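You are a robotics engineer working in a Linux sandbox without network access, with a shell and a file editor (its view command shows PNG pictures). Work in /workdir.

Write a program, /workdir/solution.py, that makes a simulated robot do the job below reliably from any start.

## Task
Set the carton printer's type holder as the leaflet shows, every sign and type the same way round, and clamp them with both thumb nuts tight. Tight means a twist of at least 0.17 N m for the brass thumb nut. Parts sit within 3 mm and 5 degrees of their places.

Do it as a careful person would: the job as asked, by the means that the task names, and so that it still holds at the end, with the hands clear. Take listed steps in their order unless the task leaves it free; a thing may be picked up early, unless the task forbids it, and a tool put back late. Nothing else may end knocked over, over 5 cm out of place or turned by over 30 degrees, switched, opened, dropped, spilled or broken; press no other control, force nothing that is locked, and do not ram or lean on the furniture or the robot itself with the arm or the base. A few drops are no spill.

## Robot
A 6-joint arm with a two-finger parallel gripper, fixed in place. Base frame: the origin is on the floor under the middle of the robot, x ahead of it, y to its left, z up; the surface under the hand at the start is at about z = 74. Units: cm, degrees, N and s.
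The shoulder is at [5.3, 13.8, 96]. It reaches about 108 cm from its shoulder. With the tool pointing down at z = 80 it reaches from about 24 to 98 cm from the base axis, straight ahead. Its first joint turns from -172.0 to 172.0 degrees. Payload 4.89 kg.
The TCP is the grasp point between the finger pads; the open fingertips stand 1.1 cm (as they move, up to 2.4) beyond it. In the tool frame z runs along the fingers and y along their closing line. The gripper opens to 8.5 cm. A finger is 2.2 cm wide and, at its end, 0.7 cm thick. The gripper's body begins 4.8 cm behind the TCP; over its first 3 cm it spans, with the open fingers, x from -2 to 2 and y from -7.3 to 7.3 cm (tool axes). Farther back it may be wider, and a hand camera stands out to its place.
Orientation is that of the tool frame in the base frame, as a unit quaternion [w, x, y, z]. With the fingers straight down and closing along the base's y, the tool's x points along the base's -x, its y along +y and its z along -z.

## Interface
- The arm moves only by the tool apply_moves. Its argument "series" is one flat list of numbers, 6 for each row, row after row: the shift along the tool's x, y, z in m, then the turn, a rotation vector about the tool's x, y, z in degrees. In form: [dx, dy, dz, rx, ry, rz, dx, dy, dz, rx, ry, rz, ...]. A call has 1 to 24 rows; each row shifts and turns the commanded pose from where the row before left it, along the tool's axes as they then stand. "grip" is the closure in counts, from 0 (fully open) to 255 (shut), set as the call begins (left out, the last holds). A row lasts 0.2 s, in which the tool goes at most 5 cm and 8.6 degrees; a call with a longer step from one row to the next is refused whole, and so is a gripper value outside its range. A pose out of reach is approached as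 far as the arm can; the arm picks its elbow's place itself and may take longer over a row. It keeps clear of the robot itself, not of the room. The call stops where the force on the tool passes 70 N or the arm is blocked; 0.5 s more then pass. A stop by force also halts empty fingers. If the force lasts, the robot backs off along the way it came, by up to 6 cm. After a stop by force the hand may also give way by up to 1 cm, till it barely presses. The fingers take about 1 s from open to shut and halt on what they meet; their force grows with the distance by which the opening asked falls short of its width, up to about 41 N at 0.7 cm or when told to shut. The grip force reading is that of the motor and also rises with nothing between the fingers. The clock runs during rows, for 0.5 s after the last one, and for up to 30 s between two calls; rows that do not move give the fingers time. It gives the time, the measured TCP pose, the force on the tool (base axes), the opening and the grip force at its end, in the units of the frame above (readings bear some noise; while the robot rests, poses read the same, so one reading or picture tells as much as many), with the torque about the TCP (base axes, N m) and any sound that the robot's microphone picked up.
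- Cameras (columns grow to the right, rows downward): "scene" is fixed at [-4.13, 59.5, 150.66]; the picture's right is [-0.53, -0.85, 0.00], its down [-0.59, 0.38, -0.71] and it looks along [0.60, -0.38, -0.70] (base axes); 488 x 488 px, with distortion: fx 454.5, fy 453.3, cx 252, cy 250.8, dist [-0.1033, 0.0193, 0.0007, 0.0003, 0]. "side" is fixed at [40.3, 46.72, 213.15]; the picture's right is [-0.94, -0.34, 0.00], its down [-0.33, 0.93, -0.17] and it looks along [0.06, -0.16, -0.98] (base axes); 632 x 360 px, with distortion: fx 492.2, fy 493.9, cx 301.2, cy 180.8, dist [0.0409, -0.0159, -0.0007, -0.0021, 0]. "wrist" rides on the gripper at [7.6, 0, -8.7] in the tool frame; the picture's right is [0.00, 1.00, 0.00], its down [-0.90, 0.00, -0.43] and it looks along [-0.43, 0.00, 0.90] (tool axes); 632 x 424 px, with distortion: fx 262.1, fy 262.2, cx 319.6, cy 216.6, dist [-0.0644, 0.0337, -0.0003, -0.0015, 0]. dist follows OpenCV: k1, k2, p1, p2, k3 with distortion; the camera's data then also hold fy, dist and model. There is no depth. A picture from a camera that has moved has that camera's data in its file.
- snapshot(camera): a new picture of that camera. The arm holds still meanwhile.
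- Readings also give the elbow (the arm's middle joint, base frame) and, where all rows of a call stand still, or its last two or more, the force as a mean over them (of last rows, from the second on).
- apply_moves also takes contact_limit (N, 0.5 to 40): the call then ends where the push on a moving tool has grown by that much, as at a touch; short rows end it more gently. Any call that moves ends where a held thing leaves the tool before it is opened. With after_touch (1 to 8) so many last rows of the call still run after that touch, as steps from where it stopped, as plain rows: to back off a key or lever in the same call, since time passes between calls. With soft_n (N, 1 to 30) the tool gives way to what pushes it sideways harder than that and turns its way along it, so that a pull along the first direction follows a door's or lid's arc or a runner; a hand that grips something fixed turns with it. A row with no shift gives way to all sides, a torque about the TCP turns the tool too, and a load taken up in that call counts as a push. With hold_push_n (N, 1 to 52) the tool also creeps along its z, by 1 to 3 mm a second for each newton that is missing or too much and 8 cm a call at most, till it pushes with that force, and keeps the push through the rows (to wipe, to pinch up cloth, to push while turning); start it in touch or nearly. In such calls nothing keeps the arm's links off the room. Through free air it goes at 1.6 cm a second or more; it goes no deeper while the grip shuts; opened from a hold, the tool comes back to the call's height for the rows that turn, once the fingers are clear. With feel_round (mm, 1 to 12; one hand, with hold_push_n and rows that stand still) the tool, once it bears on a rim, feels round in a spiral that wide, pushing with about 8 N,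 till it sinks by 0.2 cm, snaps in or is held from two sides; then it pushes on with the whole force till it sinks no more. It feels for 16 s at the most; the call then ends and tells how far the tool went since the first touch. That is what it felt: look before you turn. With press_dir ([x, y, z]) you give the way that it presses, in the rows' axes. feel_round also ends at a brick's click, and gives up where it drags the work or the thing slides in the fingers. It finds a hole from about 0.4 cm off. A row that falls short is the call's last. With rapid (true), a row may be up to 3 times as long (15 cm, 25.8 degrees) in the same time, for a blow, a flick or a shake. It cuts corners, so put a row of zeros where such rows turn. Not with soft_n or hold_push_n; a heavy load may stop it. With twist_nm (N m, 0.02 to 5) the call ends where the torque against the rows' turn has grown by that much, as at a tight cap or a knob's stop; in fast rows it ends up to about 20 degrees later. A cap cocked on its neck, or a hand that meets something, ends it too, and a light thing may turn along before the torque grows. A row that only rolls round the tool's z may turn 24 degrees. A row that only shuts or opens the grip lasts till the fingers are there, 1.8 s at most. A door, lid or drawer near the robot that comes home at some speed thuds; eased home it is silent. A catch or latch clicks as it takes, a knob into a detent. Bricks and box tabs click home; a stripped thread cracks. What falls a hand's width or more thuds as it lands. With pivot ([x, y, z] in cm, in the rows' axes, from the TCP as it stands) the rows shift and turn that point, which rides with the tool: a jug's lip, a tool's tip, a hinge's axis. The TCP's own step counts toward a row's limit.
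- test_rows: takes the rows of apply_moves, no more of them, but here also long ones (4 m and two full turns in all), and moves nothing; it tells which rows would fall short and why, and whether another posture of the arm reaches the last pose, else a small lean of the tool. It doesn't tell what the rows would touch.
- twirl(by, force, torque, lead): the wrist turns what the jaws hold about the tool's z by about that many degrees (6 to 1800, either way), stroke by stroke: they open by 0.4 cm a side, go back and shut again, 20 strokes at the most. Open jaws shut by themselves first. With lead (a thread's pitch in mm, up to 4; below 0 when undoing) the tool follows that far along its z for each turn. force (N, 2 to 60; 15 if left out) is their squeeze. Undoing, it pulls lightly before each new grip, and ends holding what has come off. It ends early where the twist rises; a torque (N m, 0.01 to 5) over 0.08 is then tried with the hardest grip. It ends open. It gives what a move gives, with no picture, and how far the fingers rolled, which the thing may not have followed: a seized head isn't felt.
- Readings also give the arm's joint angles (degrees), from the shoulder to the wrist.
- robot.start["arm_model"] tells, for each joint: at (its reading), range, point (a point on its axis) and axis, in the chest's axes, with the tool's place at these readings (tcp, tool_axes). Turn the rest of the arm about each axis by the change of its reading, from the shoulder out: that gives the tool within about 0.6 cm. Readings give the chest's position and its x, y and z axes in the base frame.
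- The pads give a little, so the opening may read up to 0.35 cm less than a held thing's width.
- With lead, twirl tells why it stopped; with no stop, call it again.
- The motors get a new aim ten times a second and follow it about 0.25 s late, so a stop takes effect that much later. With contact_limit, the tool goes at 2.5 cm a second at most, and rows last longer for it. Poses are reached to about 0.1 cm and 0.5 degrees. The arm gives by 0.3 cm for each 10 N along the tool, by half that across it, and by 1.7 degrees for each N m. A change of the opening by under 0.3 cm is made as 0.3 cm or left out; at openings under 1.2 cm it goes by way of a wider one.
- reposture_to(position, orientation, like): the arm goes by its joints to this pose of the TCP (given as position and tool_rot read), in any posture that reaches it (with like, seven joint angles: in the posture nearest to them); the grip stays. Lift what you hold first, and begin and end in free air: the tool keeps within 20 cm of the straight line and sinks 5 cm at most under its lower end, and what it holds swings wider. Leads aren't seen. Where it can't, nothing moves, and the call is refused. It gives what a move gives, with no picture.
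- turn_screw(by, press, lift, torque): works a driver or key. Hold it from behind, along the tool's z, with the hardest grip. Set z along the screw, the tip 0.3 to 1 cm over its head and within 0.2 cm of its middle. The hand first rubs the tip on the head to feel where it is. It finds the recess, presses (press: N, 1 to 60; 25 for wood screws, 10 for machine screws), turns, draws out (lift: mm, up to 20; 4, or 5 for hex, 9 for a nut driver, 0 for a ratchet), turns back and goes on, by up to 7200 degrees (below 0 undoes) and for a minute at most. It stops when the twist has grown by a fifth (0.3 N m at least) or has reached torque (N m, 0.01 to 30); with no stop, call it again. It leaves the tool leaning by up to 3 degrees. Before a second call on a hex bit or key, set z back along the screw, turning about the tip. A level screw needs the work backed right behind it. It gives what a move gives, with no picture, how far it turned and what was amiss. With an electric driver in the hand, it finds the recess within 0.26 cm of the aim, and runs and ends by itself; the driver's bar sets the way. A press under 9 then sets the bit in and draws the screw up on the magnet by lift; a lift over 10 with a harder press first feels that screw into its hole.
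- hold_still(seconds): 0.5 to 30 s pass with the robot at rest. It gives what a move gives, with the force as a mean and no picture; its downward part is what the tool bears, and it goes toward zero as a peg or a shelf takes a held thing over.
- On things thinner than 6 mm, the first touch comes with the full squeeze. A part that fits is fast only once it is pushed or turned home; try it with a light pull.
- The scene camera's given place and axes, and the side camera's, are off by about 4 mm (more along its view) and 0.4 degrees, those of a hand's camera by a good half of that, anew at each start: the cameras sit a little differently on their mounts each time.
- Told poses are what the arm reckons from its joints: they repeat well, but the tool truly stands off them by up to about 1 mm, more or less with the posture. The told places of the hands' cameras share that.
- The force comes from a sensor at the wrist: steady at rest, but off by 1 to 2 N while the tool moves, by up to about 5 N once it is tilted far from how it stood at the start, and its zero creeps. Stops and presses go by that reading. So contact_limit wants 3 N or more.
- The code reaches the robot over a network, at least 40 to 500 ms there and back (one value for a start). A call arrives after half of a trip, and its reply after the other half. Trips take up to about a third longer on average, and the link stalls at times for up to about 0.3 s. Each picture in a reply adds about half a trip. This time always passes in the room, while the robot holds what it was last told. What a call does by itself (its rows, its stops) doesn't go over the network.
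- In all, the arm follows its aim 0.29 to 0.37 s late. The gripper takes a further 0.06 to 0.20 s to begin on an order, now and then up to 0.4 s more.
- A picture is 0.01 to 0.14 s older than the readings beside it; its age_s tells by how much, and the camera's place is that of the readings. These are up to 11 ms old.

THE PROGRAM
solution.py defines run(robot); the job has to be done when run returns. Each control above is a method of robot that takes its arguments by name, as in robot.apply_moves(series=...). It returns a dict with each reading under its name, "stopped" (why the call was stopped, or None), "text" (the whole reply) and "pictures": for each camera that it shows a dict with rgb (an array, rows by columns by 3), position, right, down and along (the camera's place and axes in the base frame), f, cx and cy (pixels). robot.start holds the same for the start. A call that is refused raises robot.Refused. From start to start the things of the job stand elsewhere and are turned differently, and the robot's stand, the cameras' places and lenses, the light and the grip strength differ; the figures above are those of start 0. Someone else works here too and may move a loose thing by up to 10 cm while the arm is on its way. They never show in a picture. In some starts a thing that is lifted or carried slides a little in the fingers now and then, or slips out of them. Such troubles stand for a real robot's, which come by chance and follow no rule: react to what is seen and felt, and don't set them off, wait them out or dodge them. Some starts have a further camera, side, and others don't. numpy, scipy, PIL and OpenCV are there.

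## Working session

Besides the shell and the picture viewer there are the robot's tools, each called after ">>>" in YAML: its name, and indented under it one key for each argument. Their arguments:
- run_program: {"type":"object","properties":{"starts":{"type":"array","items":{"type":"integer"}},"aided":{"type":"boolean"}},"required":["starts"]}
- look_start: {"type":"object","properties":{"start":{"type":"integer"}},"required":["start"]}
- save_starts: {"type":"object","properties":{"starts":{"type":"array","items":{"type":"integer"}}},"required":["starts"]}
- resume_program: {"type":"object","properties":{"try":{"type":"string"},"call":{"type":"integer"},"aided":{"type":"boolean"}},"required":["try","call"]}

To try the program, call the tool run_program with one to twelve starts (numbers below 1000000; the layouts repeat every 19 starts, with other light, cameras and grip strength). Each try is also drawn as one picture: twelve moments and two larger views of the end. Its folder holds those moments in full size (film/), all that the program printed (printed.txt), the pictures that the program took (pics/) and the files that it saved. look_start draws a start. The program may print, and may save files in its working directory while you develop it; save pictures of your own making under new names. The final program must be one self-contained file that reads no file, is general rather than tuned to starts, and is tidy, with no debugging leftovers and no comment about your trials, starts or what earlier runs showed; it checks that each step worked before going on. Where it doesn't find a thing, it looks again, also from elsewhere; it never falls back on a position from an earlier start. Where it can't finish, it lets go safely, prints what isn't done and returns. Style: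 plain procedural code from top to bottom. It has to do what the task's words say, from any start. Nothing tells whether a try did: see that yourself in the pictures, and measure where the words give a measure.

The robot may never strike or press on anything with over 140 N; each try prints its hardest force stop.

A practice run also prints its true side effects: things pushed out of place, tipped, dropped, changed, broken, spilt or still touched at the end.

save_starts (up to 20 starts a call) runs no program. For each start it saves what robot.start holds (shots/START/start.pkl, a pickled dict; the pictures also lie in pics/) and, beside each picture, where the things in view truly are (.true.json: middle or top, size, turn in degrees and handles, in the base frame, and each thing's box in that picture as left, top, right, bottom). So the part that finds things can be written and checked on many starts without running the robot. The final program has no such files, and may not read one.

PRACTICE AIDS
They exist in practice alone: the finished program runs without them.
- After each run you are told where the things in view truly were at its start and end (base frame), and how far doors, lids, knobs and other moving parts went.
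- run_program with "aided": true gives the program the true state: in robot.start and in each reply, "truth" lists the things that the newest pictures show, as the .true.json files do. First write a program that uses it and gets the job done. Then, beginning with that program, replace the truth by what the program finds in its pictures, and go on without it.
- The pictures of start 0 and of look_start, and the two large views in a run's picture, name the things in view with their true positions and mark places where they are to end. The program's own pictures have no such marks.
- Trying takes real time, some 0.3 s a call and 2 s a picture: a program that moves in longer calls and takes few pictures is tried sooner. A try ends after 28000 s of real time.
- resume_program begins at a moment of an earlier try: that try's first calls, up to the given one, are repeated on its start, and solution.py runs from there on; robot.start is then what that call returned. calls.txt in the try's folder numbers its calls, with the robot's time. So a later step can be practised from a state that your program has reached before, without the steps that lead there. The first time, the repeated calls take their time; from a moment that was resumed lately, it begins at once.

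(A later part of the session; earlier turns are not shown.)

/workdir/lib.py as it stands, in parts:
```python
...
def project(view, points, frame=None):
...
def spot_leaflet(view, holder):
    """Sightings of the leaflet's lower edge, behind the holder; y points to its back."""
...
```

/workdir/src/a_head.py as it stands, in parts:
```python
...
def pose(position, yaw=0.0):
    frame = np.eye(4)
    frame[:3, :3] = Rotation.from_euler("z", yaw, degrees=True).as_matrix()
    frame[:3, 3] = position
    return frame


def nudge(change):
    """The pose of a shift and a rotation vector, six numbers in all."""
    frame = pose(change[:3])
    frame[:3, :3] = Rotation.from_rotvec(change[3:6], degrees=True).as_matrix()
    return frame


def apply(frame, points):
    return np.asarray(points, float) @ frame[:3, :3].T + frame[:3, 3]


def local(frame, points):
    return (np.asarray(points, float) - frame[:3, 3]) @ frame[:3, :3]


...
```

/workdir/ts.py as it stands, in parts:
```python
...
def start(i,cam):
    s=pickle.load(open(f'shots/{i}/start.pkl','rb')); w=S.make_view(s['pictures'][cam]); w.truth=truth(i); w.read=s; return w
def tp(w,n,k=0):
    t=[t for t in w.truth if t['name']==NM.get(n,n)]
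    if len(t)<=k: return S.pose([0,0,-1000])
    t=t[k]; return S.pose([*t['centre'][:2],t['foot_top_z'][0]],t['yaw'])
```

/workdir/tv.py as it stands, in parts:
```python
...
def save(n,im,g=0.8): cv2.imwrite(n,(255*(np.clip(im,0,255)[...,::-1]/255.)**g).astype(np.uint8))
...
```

```bash
cd /workdir && cat src/e_arm.py src/f_look.py
```

```text
# ---------------------------------------------------------------- moving the arm

def tool_pose(position, heading, tilt=0.0):
    """The fingers point down and the camera's side faces the heading; at a tilt of 25 the camera looks straight down."""
    return pose(position, heading) @ nudge((0, 0, 0, 180, 0, 0)) @ nudge((0, 0, 0, 0, tilt, 0))


def told_pose(reply):
    frame = pose(reply["position"])
    frame[:3, :3] = Rotation.from_quat(np.roll(reply["tool_rot"], -1)).as_matrix()
    return frame


def winding(job, tool):
    """The heading of the tool, counted so that no turn passes the last joint's stop, and the degrees left to that stop."""
    x, y = tool[:2, 3] - job.shoulder[:2]
    stop = np.degrees(np.arctan2(y, x) - np.arcsin(min(1.0, 13.5 / np.hypot(x, y))))
    turn = (yaw_of(tool) - stop) % 360
    return stop + turn, min(turn, 360 - turn) - 5


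def overreach(job, tool):
    """By how much a pose lies farther out than the arm reaches with its elbow still a little bent."""
    x, y, z = tool[:3, 3] - 24.2 * tool[:3, 2] - job.shoulder
    return np.sqrt(max(0.0, x * x + y * y - 13.3 ** 2)) - 10.0 - np.sqrt(80.3 ** 2 - z * z)


def between(job, start, end, step=4.0):
    """Poses that lead straight from start to end, one row apart."""
    first, last = winding(job, start)[0], winding(job, end)[0]
    lean = pose((0, 0, 0), -first)[:3, :3] @ start[:3, :3]
    swing = Rotation.from_matrix(lean.T @ pose((0, 0, 0), -last)[:3, :3] @ end[:3, :3]).as_rotvec(degrees=True)
    shift = end[:3, 3] - start[:3, 3]
    count = int(max(np.linalg.norm(shift) / step, np.hypot(last - first, np.linalg.norm(swing)) / 8.0)) + 1
    poses = []
    for part in np.arange(1, count + 1) / count:
        frame = pose(start[:3, 3] + part * shift, first + part * (last - first))
        frame[:3, :3] = frame[:3, :3] @ lean @ Rotation.from_rotvec(part * swing, degrees=True).as_matrix()
        poses.append(frame)
    return poses


def command(job, control, **arguments):
    """Calls one of the robot's controls, and keeps track of the tool and of what it holds."""
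    reply = getattr(job.robot, control)(**arguments)
    job.tool, job.gap = told_pose(reply), reply["finger_gap"]
    error = np.linalg.inv(job.aim) @ job.tool
    turn = Rotation.from_matrix(error[:3, :3]).as_rotvec(degrees=True)
    if reply["stopped"] or np.abs(error[:3, 3]).max() > 0.1 or np.abs(turn).max() > 0.5:
        job.aim = job.tool
    if job.held and (job.gap < job.held.width - 0.4 or "left the tool" in (reply["stopped"] or "")):
        name, job.held = job.held.name, None
        job.astray[name] = job.tool[:2, 3]
        raise Setback(f"{name} slipped out of the fingers")
    return reply


def move(job, waypoints, step=4.0, **options):
    """Goes through the waypoints; returns why the arm stopped early, or None."""
    poses = [job.aim]
    for waypoint in waypoints:
        if not np.allclose(waypoint, poses[-1], atol=0.003):
            poses += between(job, poses[-1], waypoint, step) + [waypoint]
    for first in range(0, len(poses) - 1, 24):
        rows, previous = [], job.aim
        for frame in poses[first + 1:first + 25]:
            change = np.linalg.inv(previous) @ frame
            rows += [*(change[:3, 3] / 100), *Rotation.from_matrix(change[:3, :3]).as_rotvec(degrees=True)]
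            previous = frame
        job.aim = previous
        stopped = command(job, "apply_moves", series=[float(value) for value in rows], **options)["stopped"]
        if stopped:
            return stopped
        if np.linalg.norm(job.tool[:3, 3] - previous[:3, 3]) > 0.4:
            return "the pose is out of reach"
    return None


def lower(job, height, step, limit):
    """Goes straight down to a height of the TCP; returns True if it met something on the way."""
    return move(job, [at_height(job.aim, height)], step, contact_limit=limit) is not None


def set_fingers(job, gap):
    command(job, "apply_moves", series=[0.0] * 6, grip=int(np.clip(round(255 * (1 - gap / 8.5)), 0, 255)))


def load_boxes(job, tool):
    return boxes_of(job.held.name, tool @ job.held.offset) if job.held else []


def obstacles(job, but=None):
    return [box for name, frame in job.things.items() if name != but for box in boxes_of(name, frame)]


def cruising(job, tool):
    """The pose, raised as far as it takes for hand and load to pass over everything but the leaflet."""
    highest = max([TABLE + POCKET_FLOOR + PIECE_TOP] + [frame[2, 3] + top[2] for frame, _, top in obstacles(job, "leaflet")])
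    lowest = undersides(hand_boxes(tool, 0.0) + load_boxes(job, tool))[:, 2].min()
    return at_height(tool, tool[2, 3] + max(0.0, highest + HEADROOM - lowest))


def travel(job, target):
    """Rises, crosses to the target, round the leaflet if need be, and sinks to it."""
    leaflet = job.things.get("leaflet")
    ends = [cruising(job, job.aim), cruising(job, target)]
    routes = [ends]
    if leaflet is not None:
        for distance in (8, 14, 20):
            pulled = [pose(-leaflet[:3, 1] * max(0.0, local(leaflet, end[:3, 3])[1] + distance)) @ end for end in ends]
            routes.append([ends[0], *pulled, ends[1]])

    def room(route):
        tools = [tool for start, end in zip(route, route[1:]) for tool in between(job, start, end)]
        points = np.vstack([undersides(hand_boxes(tool, job.gap) + load_boxes(job, tool)) for tool in tools])
        return min(1.5, clearance(points, boxes_of("leaflet", leaflet)))

    stopped = move(job, [*(max(routes, key=room) if len(routes) > 1 else ends), target])
    if stopped:
        raise Setback(f"the arm was stopped on its way: {stopped}")


def rise(job):
    move(job, [cruising(job, job.aim)])


# ---------------------------------------------------------------- looking round

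def look(job):
    """A picture of the wrist camera, placed by the tool's pose and the camera's mount."""
    view = make_view(job.robot.snapshot(camera="wrist")["pictures"]["wrist"])
    view.tool = pose(job.tool[:3, 3])
    view.tool[:3, :3] = view.frame[:3, :3] @ drawn_mount()[:3, :3].T
    view.frame = view.tool @ job.mount
    view.solids = hand_boxes(view.tool, job.gap)[:-1]
    if "leaflet" in job.things:
        view.solids += boxes_of("leaflet", job.things["leaflet"])
    return view


def drawn_mount():
    frame = pose(CAMERA_PLACE)
    frame[:3, :3] = Rotation.from_matrix(CAMERA_AXES).as_matrix()
    return frame


def look_down(job, place, height, heading):
    """A picture from a height above a place on the table, or from as near to that as the arm gets."""
    for turn in (0, 60, -60):
        tool = tool_pose((0, 0, 0), heading + turn, 10)
        tool[:3, 3] = (*place[:2], TABLE + height) - tool[:3, :3] @ CAMERA_PLACE
        outward = tool[:2, 3] - job.shoulder[:2]
        distance = np.linalg.norm(outward)
        tool[:2, 3] += outward / distance * (max(0.0, 30 - distance) - max(0.0, overreach(job, tool)))
        if winding(job, tool)[1] > 15:
            break
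    travel(job, tool)
    return look(job)


def find_holder(job):
    """Places the holder, and the leaflet behind it, well enough for a close look."""
    scene = make_view(job.robot.start["pictures"]["scene"])
    sightings = spot_holder(scene, (58, 10), 60)
    move(job, [at_height(job.aim, max(job.aim[2, 3], TABLE + 33))])
    for place in [sighting[:2, 3] for sighting in sightings[:1]] + [(60, 30), (60, 0), (60, -30), (40, 50)]:
        view = look_down(job, place, 41, yaw_of(sightings[0]) - 90 if sightings else 180)
        for frame in spot_holder(view, place, 35)[:1]:
            holder, share = fit(view, holder_edges(), frame, (0.4, 0.4, 0.2, 0, 0, 2), (4, 3, 2))
            if share > 0.5:
                job.things["holder"] = at_height(holder, TABLE)
                leaflets = [holder @ np.linalg.inv(rough) @ edge for rough in sightings[:1]
                            for edge in spot_leaflet(scene, rough)] or spot_leaflet(view, holder)
                job.things["leaflet"] = leaflets[0] if leaflets else holder @ pose((0, 10, 0))
                return
    raise Unfinished("the type holder was not found")


def calibrate(job):
    """Finds how the camera sits on the hand, and the holder's exact pose, from pictures taken from three sides."""
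    holder, sightings = job.things["holder"], []
    for turn in (180, 270, 0):
        tool = tool_pose((0, 0, 0), yaw_of(holder) + turn)
        tool[:3, 3] = apply(holder, (0, 0, 12.5)) - 3 * tool[:3, 0]
        if winding(job, tool)[1] > 15:
            travel(job, tool)
            view = look(job)
            frame, share = fit(view, holder_edges(), holder, (0.4, 0.4, 0.3, 0.5, 0.5, 1), (7, 4, 2))
            if share > 0.5:
                sightings.append((view, find_edges(view, holder_edges(), frame, 2)))
    if len(sightings) < 2:
        find_holder(job)
        raise Setback("the holder was not where it had been seen")

    def placed(values):
        return holder @ pose((*values[6:8], 0), values[8])

    def errors(values):
        mount = drawn_mount() @ nudge(values[:6])
        return np.concatenate([misses(view, found, placed(values), view.tool @ mount) + values[9]
                               for view, found in sightings] + [2 * values[:6]])

    values = least_squares(errors, np.zeros(10), loss="soft_l1", f_scale=0.3).x
    job.mount, job.things["holder"] = drawn_mount() @ nudge(values[:6]), placed(values)


def spot(job, view, names, middle, radius, base):
    """Those of the named things that the picture shows at about the height base."""
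    seen = {}
    if set(names) & set(PIECES):
        seen.update(spot_pieces(view, middle, radius, base))
    if "bar" in names:
        seen.update(spot_bar(view, middle, radius, base))
    if set(names) & set(NUTS):
        for nut in spot_nuts(view, middle, radius, base):
            owners = {name: apart(nut, job.things[name]) if name in job.things else 4.0 for name in NUTS if name not in seen}
            if owners:
                seen[min(owners, key=owners.get)] = nut
    return {name: frame for name, frame in seen.items() if name in names}


def take_stock(job, view, middle, radius):
    """Notes where the things that lie on the table are, and returns their names."""
    loose = [name for name in [*PARTS, "T"]
             if name not in job.done and not (name in job.things and raised(job.things[name]))]
    seen = {name: frame for name, frame in spot(job, view, loose, middle, radius, TABLE).items()
            if (np.abs(local(job.things["holder"], frame[:3, 3])[:2]) > PLATE).any()}
    job.things.update(seen)
    return set(seen)


def survey(job, names, wide=False):
    """Looks over the table from above until the named things are known."""
    places = [(22, 4), (22, -18), (-22, -18), (-22, 4)]
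    if wide:
        places += [(-45, 15), (-45, -15), (0, -28), (0, 3), (45, -15), (45, 15)]
    holder = job.things["holder"]
    for x, y in places:
        if all(name in job.things for name in names):
            return
        place = apply(holder, (x, y, 0))
        take_stock(job, look_down(job, place, 39, yaw_of(holder) - 90), place, 36)


def height_of(name):
    return NUT_TOP if name in NUTS else BAR_FLAT if name == "bar" else PIECE_TOP


def relocate(job, name, place):
    """Looks round a place from several sides for a thing that may lie on top of others; two sightings give its height."""
    rays, heading = [], yaw_of(job.things["holder"]) - 90
    for side in (0, 180, 90, 270):
        view = look_down(job, apply(pose((*place, 0), heading + side), (0, 8, 0)), 27, heading)
        for base in TABLE + np.array([0.0, FRAME_TOP, POCKET_FLOOR + PIECE_TOP]):
            frame = spot(job, view, [name], place, 18, base).get(name)
            if frame is not None:
                ray = apply(frame, (0, 0, height_of(name))) - view.frame[:3, 3]
                rays.append((frame, ray[:2] / ray[2]))
                break
        if len(rays) > 1:
            (first, slope), (second, other) = rays[-2:]
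            gap = second[:2, 3] - first[:2, 3] + slope * (first[2, 3] - TABLE) - other * (second[2, 3] - TABLE)
            level = gap @ (slope - other) / np.sum((slope - other) ** 2)
            if np.linalg.norm(gap - level * (slope - other)) < 0.6 and -1 < level < 7:
                base = TABLE + level * (level > 0.5)
                job.things[name] = pose((*(first[:2, 3] + slope * (base - first[2, 3])), base), yaw_of(first))
                return


def search(job, names):
    """Finds again what has gone astray, and looks all over the table if none of the named things is known."""
    while job.astray:
        name, place = job.astray.popitem()
        job.things.pop(name, None)
        relocate(job, name, place)
    for name in names:
        if not any(name in job.things for name in names):
            survey(job, [name], wide=True)
    if not any(name in job.things for name in names):
        raise Unfinished(f"not found: {', '.join(names)}")


def in_pocket(job, name, view):
    """Whether the picture shows the piece in its pocket, the right way round."""
    pocket = job.things["holder"] @ pose((*POCKETS[name], POCKET_FLOOR))
    frame, share = fit(view, piece_edges(name), pocket, (0.3, 0.3, 0, 0, 0, 3), (4, 2))
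    return share > 0.6 and apart(frame, pocket) < 0.3 and abs(wrap(yaw_of(frame) - yaw_of(pocket))) < 4


def follow_holder(job, view):
    """The holder's pose as this picture shows it. Where its frame is hidden, the pieces in it vouch for it."""
    holder = job.things["holder"]
    solids = load_boxes(job, view.tool) + [box for name in job.done for box in boxes_of(name, job.things[name])]
    frame, share = fit(view, holder_edges(), holder, (0.07, 0.07, 0, 0, 0, 0.15), (4, 2), solids)
    if share > 0.5:
        return frame
    if any(in_pocket(job, name, view) for name in job.done.intersection(POCKETS)):
        return holder
    raise Setback("the holder is not where it was")
```

```bash
cd /workdir && cat src/g_handle.py src/h_job.py src/z_dev.py src/x_notwirl.py
```

```text
# ---------------------------------------------------------------- picking up and putting down

def ways_to_grip(name):
    """Grips as (turn, width, shift along x, height of the fingertips, spare opening, drawback)."""
    if name in NUTS:
        return [(turn, 2 * NUT_RADIUS, 0.0, height, spare, 0.5 * (height - 0.4) + 0.1 * (1.6 - spare))
                for turn in range(0, 360, 20) for height in (0.4, 0.7) for spare in (1.6, 0.8)]
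    if name == "bar":
        return [(turn, 0.6, shift, BAR_FLAT + 0.2, spare, 0.1 * (1.6 - spare))
                for turn, shift in ((0, 2.0), (180, -2.0)) for spare in (1.6, 0.9)]
    x, y = half_body(name)
    return [(turn, 2 * x if turn % 180 else 2 * y, shift, height, spare,
             0.2 * abs(shift) + 0.3 * (height - 1.2) + 0.2 * (1.6 - spare) + (0.5 if turn % 180 else 0.0))
            for turn in (0, 180, 90, 270) for shift in ((0.0,) if turn % 180 else (0.0, -0.4 * x, 0.4 * x))
            for height in (1.2, 1.8) for spare in (1.6, 0.8)]


def best_grip(job, names):
    """Of all grips on the named things, the one with room for the hand and the shortest way.
    What lies on top of other things comes first. The hand leans only for what is too far away otherwise."""
    grips = []
    for name in names:
        frame = job.things[name]
        near = [box for box in obstacles(job, name) if clearance(frame[None, :3, 3], [box]) < 16]
        far = overreach(job, tool_pose((*frame[:2, 3], HOVER), 0)) > -2
        for (turn, width, shift, height, spare, drawback), tilt in product(ways_to_grip(name), TILTS if far else (0,)):
            tool = tool_pose((0, 0, 0), yaw_of(frame) + turn, tilt)
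            pads = apply(frame, (shift, 0, height + 0.8 * abs(tool[2, 2]) + 1.1 * abs(tool[2, 0])))
            tool[:3, 3] = pads - (fingertips(width) - 0.8) * tool[:3, 2]
            heading, left = winding(job, tool)
            if left > 12 and overreach(job, at_height(tool, HOVER)) < 0:
                room = clearance(undersides(hand_boxes(tool, width + spare)), near)
                way = 0.002 * apart(tool, job.aim) + 0.0004 * abs(heading - winding(job, job.aim)[0])
                score = min(room, 0.6) - drawback - 0.05 * abs(tilt) - way + 9 * raised(frame)
                grips.append(SimpleNamespace(name=name, tool=tool, width=width, opening=width + spare,
                                             turn=turn, tilt=tilt, score=score))
    if not grips:
        raise Unfinished(f"out of reach: {', '.join(names)}")
    return max(grips, key=lambda grip: grip.score)


def approach(job, names):
    """Hovers over one of the named things till a fresh picture confirms the grip on it."""
    fresh = set()
    for _ in range(8):
        search(job, names)
        grip = best_grip(job, [name for name in names if name in job.things])
        if grip.name in fresh and apart(grip.tool, job.aim) < 3 and abs(wrap(yaw_of(grip.tool) - yaw_of(job.aim))) < 25:
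            return grip
        if abs(job.gap - grip.opening) > 0.3:
            set_fingers(job, grip.opening)
        place, base = job.things[grip.name][:2, 3], job.things[grip.name][2, 3]
        travel(job, at_height(grip.tool, HOVER + base - TABLE))
        view = look(job)
        fresh = take_stock(job, view, place, 14)
        if raised(job.things[grip.name]):
            seen = spot(job, view, [grip.name], place, 14, base)
            job.things.update(seen)
            fresh.update(seen)
        if grip.name not in fresh:
            print(f"{grip.name} is not where it was")
            job.astray[grip.name], fresh = place, set()
    raise Setback("no steady sight of the next part")


def grasp(job, grip):
    frame = job.things[grip.name]
    if abs(job.gap - grip.opening) > 0.3:
        set_fingers(job, grip.opening)
    job.astray[grip.name] = frame[:2, 3]
    travel(job, cruising(job, grip.tool))
    if lower(job, grip.tool[2, 3], 0.5, 6) and job.tool[2, 3] > grip.tool[2, 3] + 0.15:
        raise Setback(f"the fingers met something on their way down to {grip.name}")
    set_fingers(job, 0.0)
    if abs(job.gap - grip.width) > 0.3:
        set_fingers(job, max(grip.opening, job.gap + 0.8))
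        raise Setback(f"the fingers did not close on {grip.name} as they should")
    del job.things[grip.name], job.astray[grip.name]
    offset = np.linalg.inv(tool_pose(job.tool[:3, 3], yaw_of(frame) + grip.turn, grip.tilt)) @ frame
    offset[1, 3] = 0.0
    job.held = SimpleNamespace(name=grip.name, width=job.gap, offset=offset, tilt=grip.tilt)


def pick(job, names):
    """Lifts one of the named things, held so that it can go straight into the holder."""
    grip = approach(job, names)
    awkward = grip.tilt or raised(job.things[grip.name]) or (grip.name in PIECES and grip.turn % 180)
    grasp(job, grip)
    if awkward:
        raise Setback(f"{grip.name} lay awkwardly and is taken afresh from a free place")
    if grip.name in NUTS:
        job.held.offset[:3, :3] = tool_pose((0, 0, 0), 0)[:3, :3]
    measure_load(job, look(job), (1, 0, 0))
    rise(job)


def measure_load(job, view, way):
    """Finds where the held thing sits between the fingers. One picture can't tell the two ways along the pads apart,
    so the level one is measured while the thing stands on the table, and the upright one, in which it may slide, later."""
    name = job.held.name
    edges = nut_edges() if name in NUTS else bar_edges() if name == "bar" else piece_edges(name)
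    play = (*(0.4 * np.abs(way) + (0, 0.05, 0)), 0, 0, 0.15)
    best = (None, 0.0)
    for slide in (0, 0.3, -0.3, 0.6, -0.6, 0.9, 1.2):
        sighting = fit(view, edges, view.tool @ job.held.offset @ pose(slide * np.array(way)), play, (6, 3, 2))
        best = max(best, sighting, key=lambda pair: pair[1])
        if best[1] > 0.8:
            break
    if best[1] < 0.55:
        raise Setback(f"{name} does not sit square in the fingers")
    job.held.offset = np.linalg.inv(view.tool) @ best[0]


def let_go(job, spare):
    held, job.held = job.held, None
    job.things[held.name] = job.tool @ held.offset
    set_fingers(job, held.width + spare)
    rise(job)


def set_aside(job):
    """Puts the held thing down on a free part of the table."""
    holder, held = job.things["holder"], job.held
    boxes = [(frame, (*low[:2], -50), high) for frame, low, high in obstacles(job)]
    spots = [tool_pose(apply(holder, (x, y, 0)), yaw_of(holder) + 180, held.tilt)
             for x in range(-27, 28, 3) for y in range(-18, 4, 3)]

    def merit(tool):
        room = clearance(undersides(hand_boxes(tool, 7.0)[:4] + load_boxes(job, tool)) - (0, 0, 10), boxes)
        return min(3.0, room) - 0.01 * apart(tool, job.aim) - max(0.0, overreach(job, tool) + 8)

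    travel(job, cruising(job, max(spots, key=merit)))
    lower_load(job, -1.0, 0.3, 5)
    let_go(job, 1.2)
    job.things[held.name] = pose((*job.things[held.name][:2, 3], TABLE), yaw_of(job.things[held.name]))


def line_up(job, place, height, turn):
    """Brings the held thing over a place in the holder, its underside at a height, by pictures that show both."""
    holder = job.things["holder"]

    def aim():
        return holder @ pose((*place, height), turn) @ np.linalg.inv(job.held.offset)

    travel(job, cruising(job, aim()))
    for _ in range(4):
        view = look(job)
        measure_load(job, view, (0, 0, -1))
        holder = follow_holder(job, view)
        error = np.linalg.inv(view.tool) @ aim()
        if np.abs(error[:2, 3]).max() < 0.07 and abs(error[2, 3]) < 0.25 and abs(yaw_of(error)) < 0.6:
            return
        job.aim = view.tool
        move(job, [at_height(aim(), max(job.aim[2, 3], aim()[2, 3]))])
        if lower(job, aim()[2, 3], 0.5, 5) and underside_height(job) > height + 0.2:
            raise Setback(f"{job.held.name} met something on its way down")


def underside_height(job):
    return (job.tool @ job.held.offset)[2, 3] - TABLE


def lower_load(job, height, step, limit):
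    """Lowers the held thing till its underside is at a height over the table or it meets something."""
    lower(job, job.tool[2, 3] + height - underside_height(job), step, limit)


def feel_in(job, push):
    command(job, "apply_moves", series=[0.0] * 24, hold_push_n=push, feel_round=3)
    job.aim = job.tool


# ---------------------------------------------------------------- the steps of the leaflet

def top_height(job, place, expected):
    """Feels with shut fingers how high something stands over the table at a place in the holder."""
    holder = job.things["holder"]
    set_fingers(job, 0.0)
    tools = [tool_pose(apply(holder, (*place, 0)), yaw_of(holder) + turn) for turn in (0, 180)]
    travel(job, cruising(job, min(tools, key=lambda tool: abs(winding(job, tool)[0] - winding(job, job.aim)[0]))))
    lower(job, TABLE + expected - 0.4 + fingertips(0), 0.1, 6)
    height = job.tool[2, 3] - fingertips(0) - TABLE
    rise(job)
    return height


def stands_flat(job, name):
    return top_height(job, POCKETS[name], POCKET_FLOOR + PIECE_TOP) < POCKET_FLOOR + PIECE_TOP + 0.16


def set_piece(job, names):
    """Sets one more of the named pieces into its pocket."""
    pick(job, [name for name in names if name not in job.done])
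    name = job.held.name
    line_up(job, POCKETS[name], FRAME_TOP + 0.4, 0)
    lower_load(job, POCKET_FLOOR - 0.3, 0.1, 5)
    if underside_height(job) > POCKET_FLOOR + 0.12:
        feel_in(job, 8)
    if underside_height(job) > POCKET_FLOOR + 0.35:
        raise Setback(f"{name} has not found its pocket")
    let_go(job, 0.8)
    move(job, [at_height(job.aim, HOVER + 1)])
    if not (in_pocket(job, name, look(job)) and stands_flat(job, name)):
        job.astray[name] = job.things[name][:2, 3]
        raise Setback(f"{name} has not gone home in its pocket")
    job.done.add(name)


def strike_off(job, names):
    for name in names:
        job.done.remove(name)
        job.astray[name] = job.things[name][:2, 3]
    if names:
        raise Setback(f"not properly seated: {', '.join(names)}")


def check_pockets(job):
    """Looks at all pockets from above and strikes off what does not sit in its own."""
    holder = job.things["holder"]
    view = look_down(job, holder[:2, 3], 26, yaw_of(holder) - 90)
    strike_off(job, [name for name in POCKETS if not in_pocket(job, name, view)])


def set_bar(job):
    pick(job, ["bar"])
    middle = np.mean(STUDS, axis=0)
    turned = wrap(yaw_of(job.tool @ job.held.offset) - yaw_of(job.things["holder"]))
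    line_up(job, middle, STUD_TOP + 0.5, 180 * (abs(turned) > 90))
    lower_load(job, BAR_SEAT + 0.6, 0.12, 6)
    if underside_height(job) > BAR_SEAT + 1.0:
        feel_in(job, 10)
    if underside_height(job) > BAR_SEAT + 1.0:
        raise Setback("the bar has not gone on to the studs")
    let_go(job, 0.7)
    seat = top_height(job, middle, BAR_SEAT + BAR_TOP) - BAR_TOP
    job.things["bar"] = job.things["holder"] @ pose((*middle, seat))
    if seat > BAR_SEAT + 0.18:
        grasp(job, best_grip(job, ["bar"]))
        set_aside(job)
        strike_off(job, [name for name in POCKETS if not stands_flat(job, name)])
        raise Setback("the bar did not lie flat on the pieces' feet")
    job.done.add("bar")


def set_nut(job, stud):
    pick(job, [name for name in NUTS if name not in job.done])
    name, holder = job.held.name, job.things["holder"]
    heading = yaw_of(holder) + 180 * (stud[0] > 0)
    line_up(job, stud, STUD_TOP + 0.4, heading - yaw_of(holder))
    lower_load(job, STUD_TOP - 0.6, 0.1, 5)
    feel_in(job, 8)
    if underside_height(job) > STUD_TOP - 0.25:
        raise Setback("the nut has not found the stud")
    job.held = None
    screw_down(job)
    rise(job)
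    job.things[name] = holder @ pose((*stud, BAR_SEAT + BAR_FLAT))
    job.done.add(name)


def screw_down(job):
    for _ in range(5):
        if command(job, "twirl", by=1800, lead=1.0, torque=TWIST)["stopped"]:
            break
    job.aim = job.tool


def recover(job):
    """Gets the hand empty and clear of everything."""
    for _ in range(2):
        try:
            rise(job)
            if job.held:
                set_aside(job)
            elif job.astray:
                move(job, [at_height(job.aim, max(job.aim[2, 3], HOVER + 2))])
            return
        except Setback as setback:
            print(setback)


def next_step(job):
    if not job.done.issuperset(BLOCKS):
        set_piece(job, BLOCKS)
    elif not job.done.issuperset(TYPES):
        set_piece(job, TYPES)
    elif "bar" not in job.done:
        check_pockets(job)
        set_bar(job)
    else:
        set_nut(job, STUDS[len(job.done.intersection(NUTS))])


def persist(job, step):
    for _ in range(TRIES):
        try:
            return step(job)
        except Setback as setback:
            print(setback)
            recover(job)
    raise Unfinished(f"a step failed {TRIES} times over")


def do_job(job):
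    find_holder(job)
    persist(job, calibrate)
    survey(job, [*PIECES, "bar", *NUTS])
    for _ in range(2 * len(PARTS)):
        if not job.done.issuperset(PARTS):
            persist(job, next_step)
    persist(job, check_pockets)


def run(robot):
    tool = told_pose(robot.start)
    job = SimpleNamespace(robot=robot, tool=tool, aim=tool, gap=robot.start["finger_gap"], mount=drawn_mount(),
                          shoulder=np.add(robot.start["chest position"], robot.start["arm_model"]["point"][0]),
                          things={}, done=set(), held=None, astray={})
    try:
        do_job(job)
    except (Unfinished, robot.Refused) as reason:
        print(f"Giving up: {reason}")
        recover(job)
    undone = [name for name in PARTS if name not in job.done]
    print(f"Not done: {', '.join(undone)}" if undone else "The holder is set and clamped.")


# ======== DEV ONLY
import pickle as _pk, time as _time
np.set_printoptions(suppress=True, precision=2, linewidth=200)
import builtins as _b
def _dp(*a):
    with open('dev.txt', 'a') as f: _b.print(*a, file=f)
def print(*a):
    _dp(*a); _b.print('#%d' % _state.n, *a)
_log = []; _state = SimpleNamespace(clock=0.0, n=0, truth={}, t0=_time.time())
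_NM = {'umbrella': 'umbrella block', 'glass': 'glass block', 'arrows': 'arrows block', '2': 'figure two type', 'F': 'letter ef type', '7': 'figure seven type', '4': 'figure four type', 'R': 'letter ar type', 'T': 'letter tee type', 'bar': 'clamp bar', 'holder': 'type holder', 'one nut': 'brass thumb nut', 'other nut': 'brass thumb nut'}
class _Rec:
    def __init__(s, robot): s._r = robot; s.start = robot.start; s.Refused = robot.Refused; s.n = 0; s._save('start', {}, robot.start)
    def _save(s, k, a, r):
        with open('log.pkl', 'ab') as f: _pk.dump((k, a, r), f)
    def __getattr__(s, k):
        def f(**a):
            r = getattr(s._r, k)(**a); s.n += 1; _state.n = s.n; s._save(k, a, r)
            if r.get('truth'): _state.truth = r['truth']
            if k == 'snapshot': _dp('   #%d snap' % s.n)
            else:
                _state.clock = r['clock']; t = told_pose(r)
                _dp('   #%d %.0fs %s %s -> %s h%.1f gap %.2f F%s %s' % (s.n, r['clock'], k[:5], {x: (len(y) // 6 if x == 'series' else y) for x, y in a.items()}, t[:3, 3], yaw_of(t), r['finger_gap'], r['wrist_force'], (r['stopped'] or '')[:70]), r.get('fingers rolled', ''))
            return r
        return f
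def _pp(f): return 'None' if f is None else '%s y%.1f l%.1f' % (f[:3, 3], yaw_of(f), lean_of(f))
def _true(name):
    return [(t['centre'], t['yaw'], t['tilt']) for t in _state.truth if t['name'] == _NM.get(name)]
def _wrap(name, show):
    g = globals()[name]
    def f(*a, **k):
        r = g(*a, **k); _dp(' ' + name, show(r, *a)); return r
    f.__name__ = name; globals()[name] = f
_lastfit = [0]
_fit0 = fit
def fit(*a, **k):
    r = _fit0(*a, **k); _lastfit[:] = [r[1], r[0]]; return r
_wrap('calibrate', lambda r, j: '%s %s %s leaflet %s' % (j.mount[:3, 3], Rotation.from_matrix((np.linalg.inv(drawn_mount()) @ j.mount)[:3, :3]).as_rotvec(degrees=True), _pp(j.things['holder']), _pp(np.linalg.inv(j.things['holder']) @ j.things['leaflet'])))
_wrap('take_stock', lambda r, j, *a: '; '.join('%s %s' % (n, _pp(j.things[n])) for n in r))
_wrap('approach', lambda g, j, *a: '%s turn %d tilt %d open %.1f score %.2f %s true %s' % (g.name, g.turn, g.tilt, g.opening, g.score, _pp(j.things[g.name]), _true(g.name)))
_wrap('relocate', lambda r, j, n, p: '%s %s true %s' % (n, _pp(j.things.get(n)), _true(n)))
_wrap('measure_load', lambda r, j, v, w: '%s q%.2f true %s' % (_pp(j.held.offset), _lastfit[0], _true(j.held.name)))
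_wrap('follow_holder', lambda r, j, v: '%s q%.2f' % (_pp(None if r is None else np.linalg.inv(j.things['holder']) @ r), _lastfit[0]))
_wrap('underside_height', lambda r, j: '%.2f' % r)
_wrap('top_height', lambda r, *a: '%.2f' % r)
_wrap('in_pocket', lambda r, j, n, v: '%s %s %s q%.2f true %s' % (n, r, _pp(np.linalg.inv(j.things['holder'] @ pose((*POCKETS[n], POCKET_FLOOR))) @ _lastfit[1]), _lastfit[0], _true(n)))
def _slid(r, j, v):
    x = j.held.offset[2, 3]
    if not hasattr(j.held, '_x'): j.held._x = x
    if abs(x - j.held._x) > 0.12: print('DEV slid', j.held.name, '%.2f -> %.2f' % (j.held._x, x), _true(j.held.name)); j.held._x = x
    return ''
_ml = measure_load
def measure_load(j, v, *a):
    r = _ml(j, v, *a); _slid(r, j, v); return r
_run0 = run
def run(robot):
    _run0(_Rec(robot)); print('real time %.0f' % (_time.time() - _state.t0))
def screw_down(job):
    set_fingers(job, 3.5)
```

```bash
cd /workdir && ls && ls shots/3 shots/3/pics && cat shots/3/pics/000_scene.true.json | head -c 2500; echo; cat rp.py tv.py ts.py ed.py show.sh at.sh; ls runs 2>/dev/null | tail -30
```

```text
a0.png
a1.png
a2.png
an1.py
an2.py
at.sh
base.py
base2.py
build.sh
cal_cam.pkl
cal_tool.pkl
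dev.py
ed.py
fit1.py
fit2.py
fit3.py
geo.py
k_diff.pkl
k_norm.pkl
lib.py
m8.py
m_scene_0.png
m_scene_1.png
m_scene_2.png
m_wrist_0.png
m_wrist_1.png
m_wrist_2.png
mont.py
pics
rp.py
runs
shots
show.sh
solution.py
src
start0
t1.py
t10.py
t11.py
t12.py
t2.py
t3.py
t4.py
t5.py
t6.py
t7.py
t8.py
t8b.py
t9.py
ts.py
tv.py
shots/3:
pics
start.pkl

shots/3/pics:
000_scene.json
000_scene.png
000_scene.true.json
000_side.json
000_side.png
000_side.true.json
000_wrist.json
000_wrist.png
000_wrist.true.json
{"time_s": 0.0, "things": [{"name": "type holder", "centre": [61.4, 28.5, 76.0], "size": [27.0, 13.6, 3.9], "yaw": -55.0, "tilt": 0, "foot_top_z": [74.0, 77.9], "box": [201, 226, 303, 303]}, {"name": "arrows block", "centre": [32.5, 44.2, 75.5], "size": [4.8, 5.2, 3.0], "yaw": -80.0, "tilt": 0, "foot_top_z": [74.0, 77.0], "box": [140, 208, 160, 227]}, {"name": "glass block", "centre": [29.4, 25.1, 75.5], "size": [4.8, 5.2, 3.0], "yaw": 36.0, "tilt": 0, "foot_top_z": [74.0, 77.0], "box": [106, 248, 133, 272]}, {"name": "umbrella block", "centre": [56.4, 52.3, 75.5], "size": [4.8, 5.2, 3.0], "yaw": 150.0, "tilt": 0, "foot_top_z": [74.0, 77.0], "box": [228, 196, 253, 217]}, {"name": "letter ar type", "centre": [78.6, 16.0, 75.5], "size": [2.8, 4.4, 3.0], "yaw": -138.0, "tilt": 0, "foot_top_z": [74.0, 77.0], "box": [308, 286, 330, 309]}, {"name": "figure four type", "centre": [82.2, 4.0, 75.5], "size": [2.8, 4.4, 3.0], "yaw": -45.0, "tilt": 0, "foot_top_z": [74.0, 77.0], "box": [324, 324, 348, 348]}, {"name": "figure seven type", "centre": [95.4, 2.4, 75.5], "size": [2.8, 4.4, 3.0], "yaw": 98.0, "tilt": 0, "foot_top_z": [74.0, 77.0], "box": [387, 335, 412, 355]}, {"name": "letter ef type", "centre": [41.9, 42.8, 75.5], "size": [2.8, 4.4, 3.0], "yaw": -157.0, "tilt": 0, "foot_top_z":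 [74.0, 77.0], "box": [176, 214, 190, 231]}, {"name": "figure two type", "centre": [79.5, -5.8, 75.5], "size": [2.8, 4.4, 3.0], "yaw": 165.0, "tilt": 0, "foot_top_z": [74.0, 77.0], "box": [313, 358, 333, 384]}, {"name": "clamp bar", "centre": [50.4, 17.2, 74.9], "size": [25.6, 2.6, 1.9], "yaw": -37.0, "tilt": 0, "foot_top_z": [74.0, 75.9], "box": [159, 263, 241, 319]}, {"name": "brass thumb nut", "centre": [57.6, 0.4, 74.7], "size": [2.5, 2.5, 1.4], "yaw": 15.0, "tilt": 0, "foot_top_z": [74.0, 75.4], "box": [212, 336, 225, 348]}, {"name": "brass thumb nut", "centre": [46.5, 6.3, 74.7], "size": [2.5, 2.5, 1.4], "yaw": -124.0, "tilt": 0, "foot_top_z": [74.0, 75.4], "box": [166, 313, 177, 325]}, {"name": "letter tee type", "centre": [66.5, -4.2, 75.5], "size": [2.8, 4.4, 3.0], "yaw": -45.0, "tilt": 0, "foot_top_z": [74.0, 77.0], "box": [245, 347, 271, 372]}, {"name": "leaflet", "centre": [87.1, 37.4, 87.3], "size": [42.0, 19.3, 26.5], "yaw": -45.0, "tilt": 0, "foot_top_z": [74.0, 100.5], "box": [271, 120, 455, 307]}]}
"""Replays a run's log through the run's own solution.py; hooks may look at the state."""
import pickle,importlib.util,sys,io,contextlib,numpy as np
np.set_printoptions(suppress=True,precision=2,linewidth=200)
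def load_log(run):
    L=[]
    with open(f'runs/{run}/log.pkl','rb') as f:
        while True:
            try: L.append(pickle.load(f))
            except EOFError: return L
class End(Exception): pass
class Fake:
    class Refused(Exception): pass
    def __init__(s,L): s.L=L; s.start=L[0][2]; s.n=0; s.truth=[]
    def __getattr__(s,k):
        def f(**a):
            s.n+=1
            if s.n>=len(s.L): raise End
            kk,aa,r=s.L[s.n]; assert kk==k,(s.n,kk,k)
            if r.get('truth'): s.truth=r['truth']
            return r
        return f
def module(run):
    src=open(f'runs/{run}/solution.py').read().split('# ======== DEV ONLY')[0]
    import types; m=types.ModuleType('m'); exec(src,m.__dict__); return m
def hook(m,name,after):
    g=getattr(m,name)
    def f(*a,**k):
        r=g(*a,**k); after(r,*a,**k); return r
    f.__name__=name; setattr(m,name,f)
def play(m,run):
    R=Fake(load_log(run))
    try: m.run(R)
    except End: pass
import pickle,glob,numpy as np,cv2
import lib as S
np.set_printoptions(suppress=True,precision=3,linewidth=170)
NM={'umbrella':'umbrella block','glass':'glass block','arrows':'arrows block','2':'figure two type','F':'letter ef type','7':'figure seven type','4':'figure four type','R':'letter ar type','T':'letter tee type'}
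X=pickle.load(open('cal_tool.pkl','rb'))
def oldview(v):
    w=S.make_view(v['pic']); tool=np.eye(4); tool[:3,:3]=w.frame[:3,:3]@S.Rotation.from_matrix(S.CAMERA_AXES).as_matrix().T; tool[:3,3]=v['read']['position']
    m=S.pose([7.56,0,-8.55]); m[:3,:3]=S.Rotation.from_matrix(S.CAMERA_AXES).as_matrix(); w.frame=tool@m@S.nudge(X[5:]); w.tool=tool; w.truth=v['truth']; return w
V=[oldview(pickle.load(open(f,'rb'))) for f in sorted(glob.glob('runs/007_start0/v*.pkl'))]
W=[oldview(pickle.load(open(f,'rb'))) for f in sorted(glob.glob('runs/008_start0/v*.pkl'))]
def tpose(w,n):
    t=[t for t in w.truth if t['name']==NM.get(n,n)][0]; return S.pose([t['centre'][0]+.04,t['centre'][1]+.13,t['foot_top_z'][0]],t['yaw'])
def save(n,im,g=0.8): cv2.imwrite(n,(255*(np.clip(im,0,255)[...,::-1]/255.)**g).astype(np.uint8))
def top(w,F,z,r=2.6,s=110):
    st=np.arange(-r,r,1/s); G=np.stack(np.broadcast_arrays(st[None],-st[:,None],z),-1); uv=S.project(w,S.apply(F,G)).astype(np.float32)
    return cv2.remap(w.rgb,uv[...,0],uv[...,1],cv2.INTER_CUBIC)
import pickle,json,glob,numpy as np,cv2
import lib as S
from tv import NM,save
def truth(i):
    T=[]
    for f in sorted(glob.glob(f'shots/{i}/pics/*.true.json')):
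        for t in json.load(open(f))['things']:
            if not any(u['name']==t['name'] and u['centre']==t['centre'] for u in T): T.append(t)
    return T
def start(i,cam):
    s=pickle.load(open(f'shots/{i}/start.pkl','rb')); w=S.make_view(s['pictures'][cam]); w.truth=truth(i); w.read=s; return w
def tp(w,n,k=0):
    t=[t for t in w.truth if t['name']==NM.get(n,n)]
    if len(t)<=k: return S.pose([0,0,-1000])
    t=t[k]; return S.pose([*t['centre'][:2],t['foot_top_z'][0]],t['yaw'])
def sub(f,a,b):
    f='/workdir/src/'+f; s=open(f).read(); assert s.count(a)==1,(f,a,s.count(a)); open(f,'w').write(s.replace(a,b))
def fn(f,name,new):
    """replaces a top-level function"""
    import re
    f='/workdir/src/'+f; s=open(f).read()
    m=re.search(r'^def %s\(.*?(?=^\S|\Z)'%name,s,re.S|re.M) 
    m=re.search(r'^def %s\(.*?\n(?=\n\n|\Z)'%name,s,re.S|re.M); assert m,name
    rest=s[m.end():]
    open(f,'w').write(s[:m.start()]+(new.strip('\n')+'\n'+rest if new else rest.lstrip('\n')))
#!/bin/bash
# show.sh run from to
sed -n "${2:-1},${3:-9999}p" runs/$1/dev.txt | sed "s/stopped in row \([0-9]*\): the force on the tool changed by as much as was as.*/STOP r\1/; s/stopped in row 4: it sank and bears again.*/SANK/; s/'series': //; s/'contact_limit'/cl/; s/apply //" | cut -c1-${4:-190}
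#!/bin/bash
# at.sh run call lines width
n=$(grep -n "  #$2 " runs/$1/dev.txt | head -1 | cut -d: -f1); ./show.sh $1 $n $((n+$3)) ${4:-170}
002_start8
003_start0
004_start0
005_start0
006_start0
007_start0
008_start0
009_start0
010_start0
011_start0
013_start0
014_start1
014_start2
014_start3
014_start4
015_start10
015_start5
015_start6
015_start7
015_start8
015_start9
016_start11
016_start12
016_start13
016_start18
016_start7
016_start9
```

```bash
cd /workdir && export OMP_NUM_THREADS=1 && cat > t13.py <<'E'
from ts import *
tiles=[]
for i in range(38):
    w=start(i,'scene'); t=[t for t in w.truth if t['name']=='leaflet']
    if not t: continue
    t=t[0]; H=tp(w,'type holder')
    F=S.pose([*t['centre'][:2],87.3],t['yaw'])
    if S.local(F,H[:3,3])[1]>0: F=F@S.pose([0,0,0],180)
    F=F@S.pose([0,-3,0])@S.nudge([0,0,0,-26,0,0])
    xs=np.arange(-24,24,1/5); zs=np.arange(18,-18,-1/5)
    G=np.stack(np.broadcast_arrays(xs[None],0,zs[:,None]),-1); uv=S.project(w,S.apply(F,G)).astype(np.float32)
    im=cv2.remap(w.rgb,uv[...,0],uv[...,1],cv2.INTER_CUBIC); im=np.ascontiguousarray(im); cv2.putText(im,str(i),(3,20),0,0.7,(255,0,0),2); tiles.append(im)
tiles=tiles[:20]
save('a0.png',np.vstack([np.hstack(tiles[k:k+5]) for k in range(0,20,5)]))
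E
python t13.py
```

```text
Traceback (most recent call last):
  File "/workdir/t13.py", line 14, in <module>
    save('a0.png',np.vstack([np.hstack(tiles[k:k+5]) for k in range(0,20,5)]))
                             ~~~~~~~~~^^^^^^^^^^^^^^
ValueError: need at least one array to concatenate
```

View /workdir/a0.png

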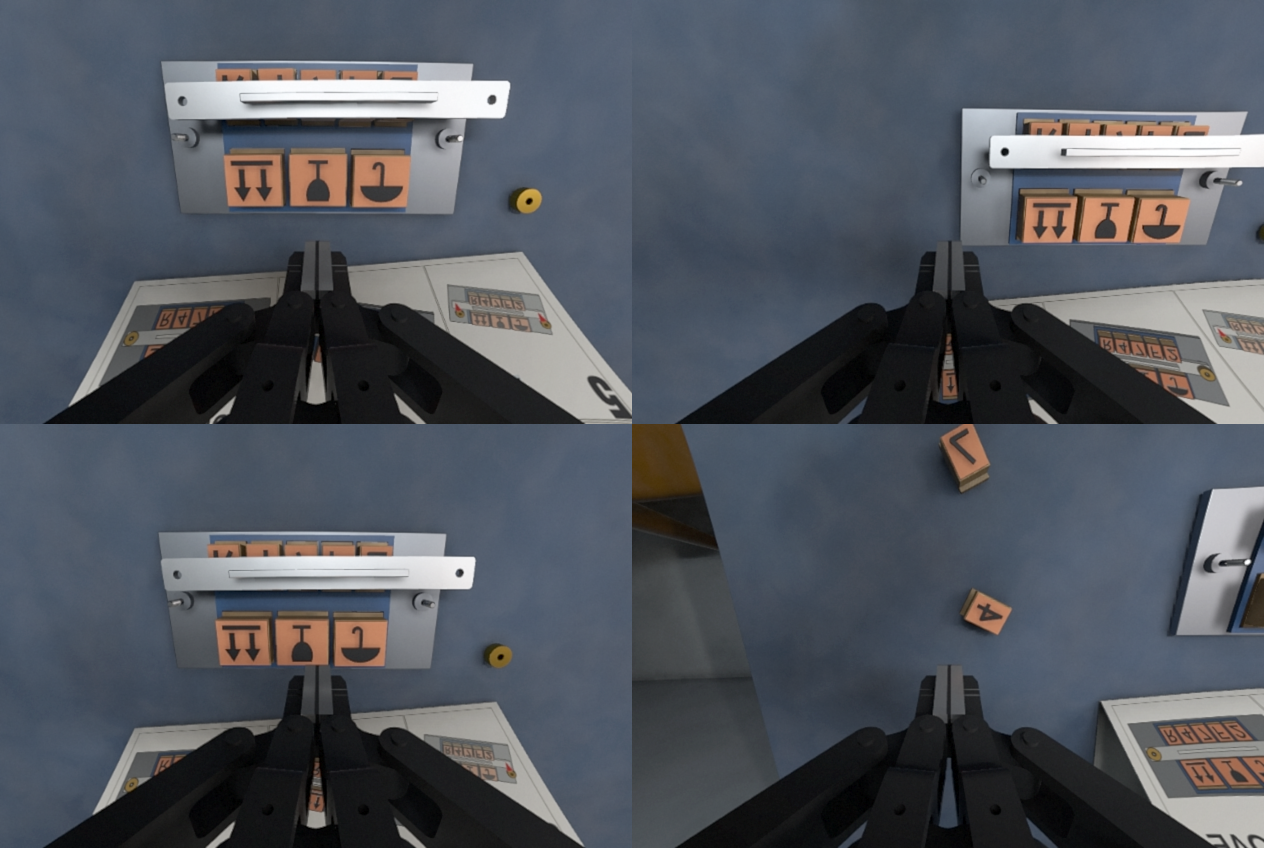

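```bash
cd /workdir && export OMP_NUM_THREADS=1 && ls shots | tr '\n' ' ' && sed -i 's/^tiles=tiles\[:20\]/print(len(tiles)); tiles=(tiles+[tiles[0]*0]*20)[:20]/' t13.py && python t13.py; grep -L leaflet shots/*/pics/000_scene.true.json | wc -l; grep -o '"name": "[^"]*"' -h shots/*/pics/000_scene.true.json | sort | uniq -c
```

```text
0 1 10 11 12 13 14 15 16 17 18 19 2 20 21 22 23 24 25 26 27 28 29 3 30 31 32 33 34 35 36 37 4 5 6 7 8 9 11
27
     38 "name": "arrows block"
     76 "name": "brass thumb nut"
     38 "name": "clamp bar"
     38 "name": "figure four type"
     38 "name": "figure seven type"
     38 "name": "figure two type"
     38 "name": "glass block"
     11 "name": "leaflet"
     38 "name": "letter ar type"
     38 "name": "letter ef type"
     24 "name": "letter tee type"
     38 "name": "type holder"
     38 "name": "umbrella block"
```

```bash
cd /workdir && export OMP_NUM_THREADS=1 && cat > t13.py <<'E'
from ts import *
tiles=[]
for i in range(19):
    w=start(i,'scene'); H=tp(w,'type holder')
    L=S.spot_leaflet(w,H)
    F=L[0] if L else H@S.pose([0,14,0])
    F=F@S.nudge([0,0,0,-26,0,0])
    xs=np.arange(-24,24,1/6); zs=np.arange(32,-2,-1/6)
    G=np.stack(np.broadcast_arrays(xs[None],0,zs[:,None]),-1); uv=S.project(w,S.apply(F,G)).astype(np.float32)
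    im=cv2.remap(w.rgb,uv[...,0],uv[...,1],cv2.INTER_CUBIC); im=np.ascontiguousarray(im); cv2.putText(im,str(i),(3,20),0,0.7,(255,0,0),2); tiles.append(im)
tiles=(tiles+[tiles[0]*0]*20)[:20]
save('a0.png',np.vstack([np.hstack(tiles[k:k+5]) for k in range(0,20,5)]))
E
python t13.py
```

```text
(no output)
```

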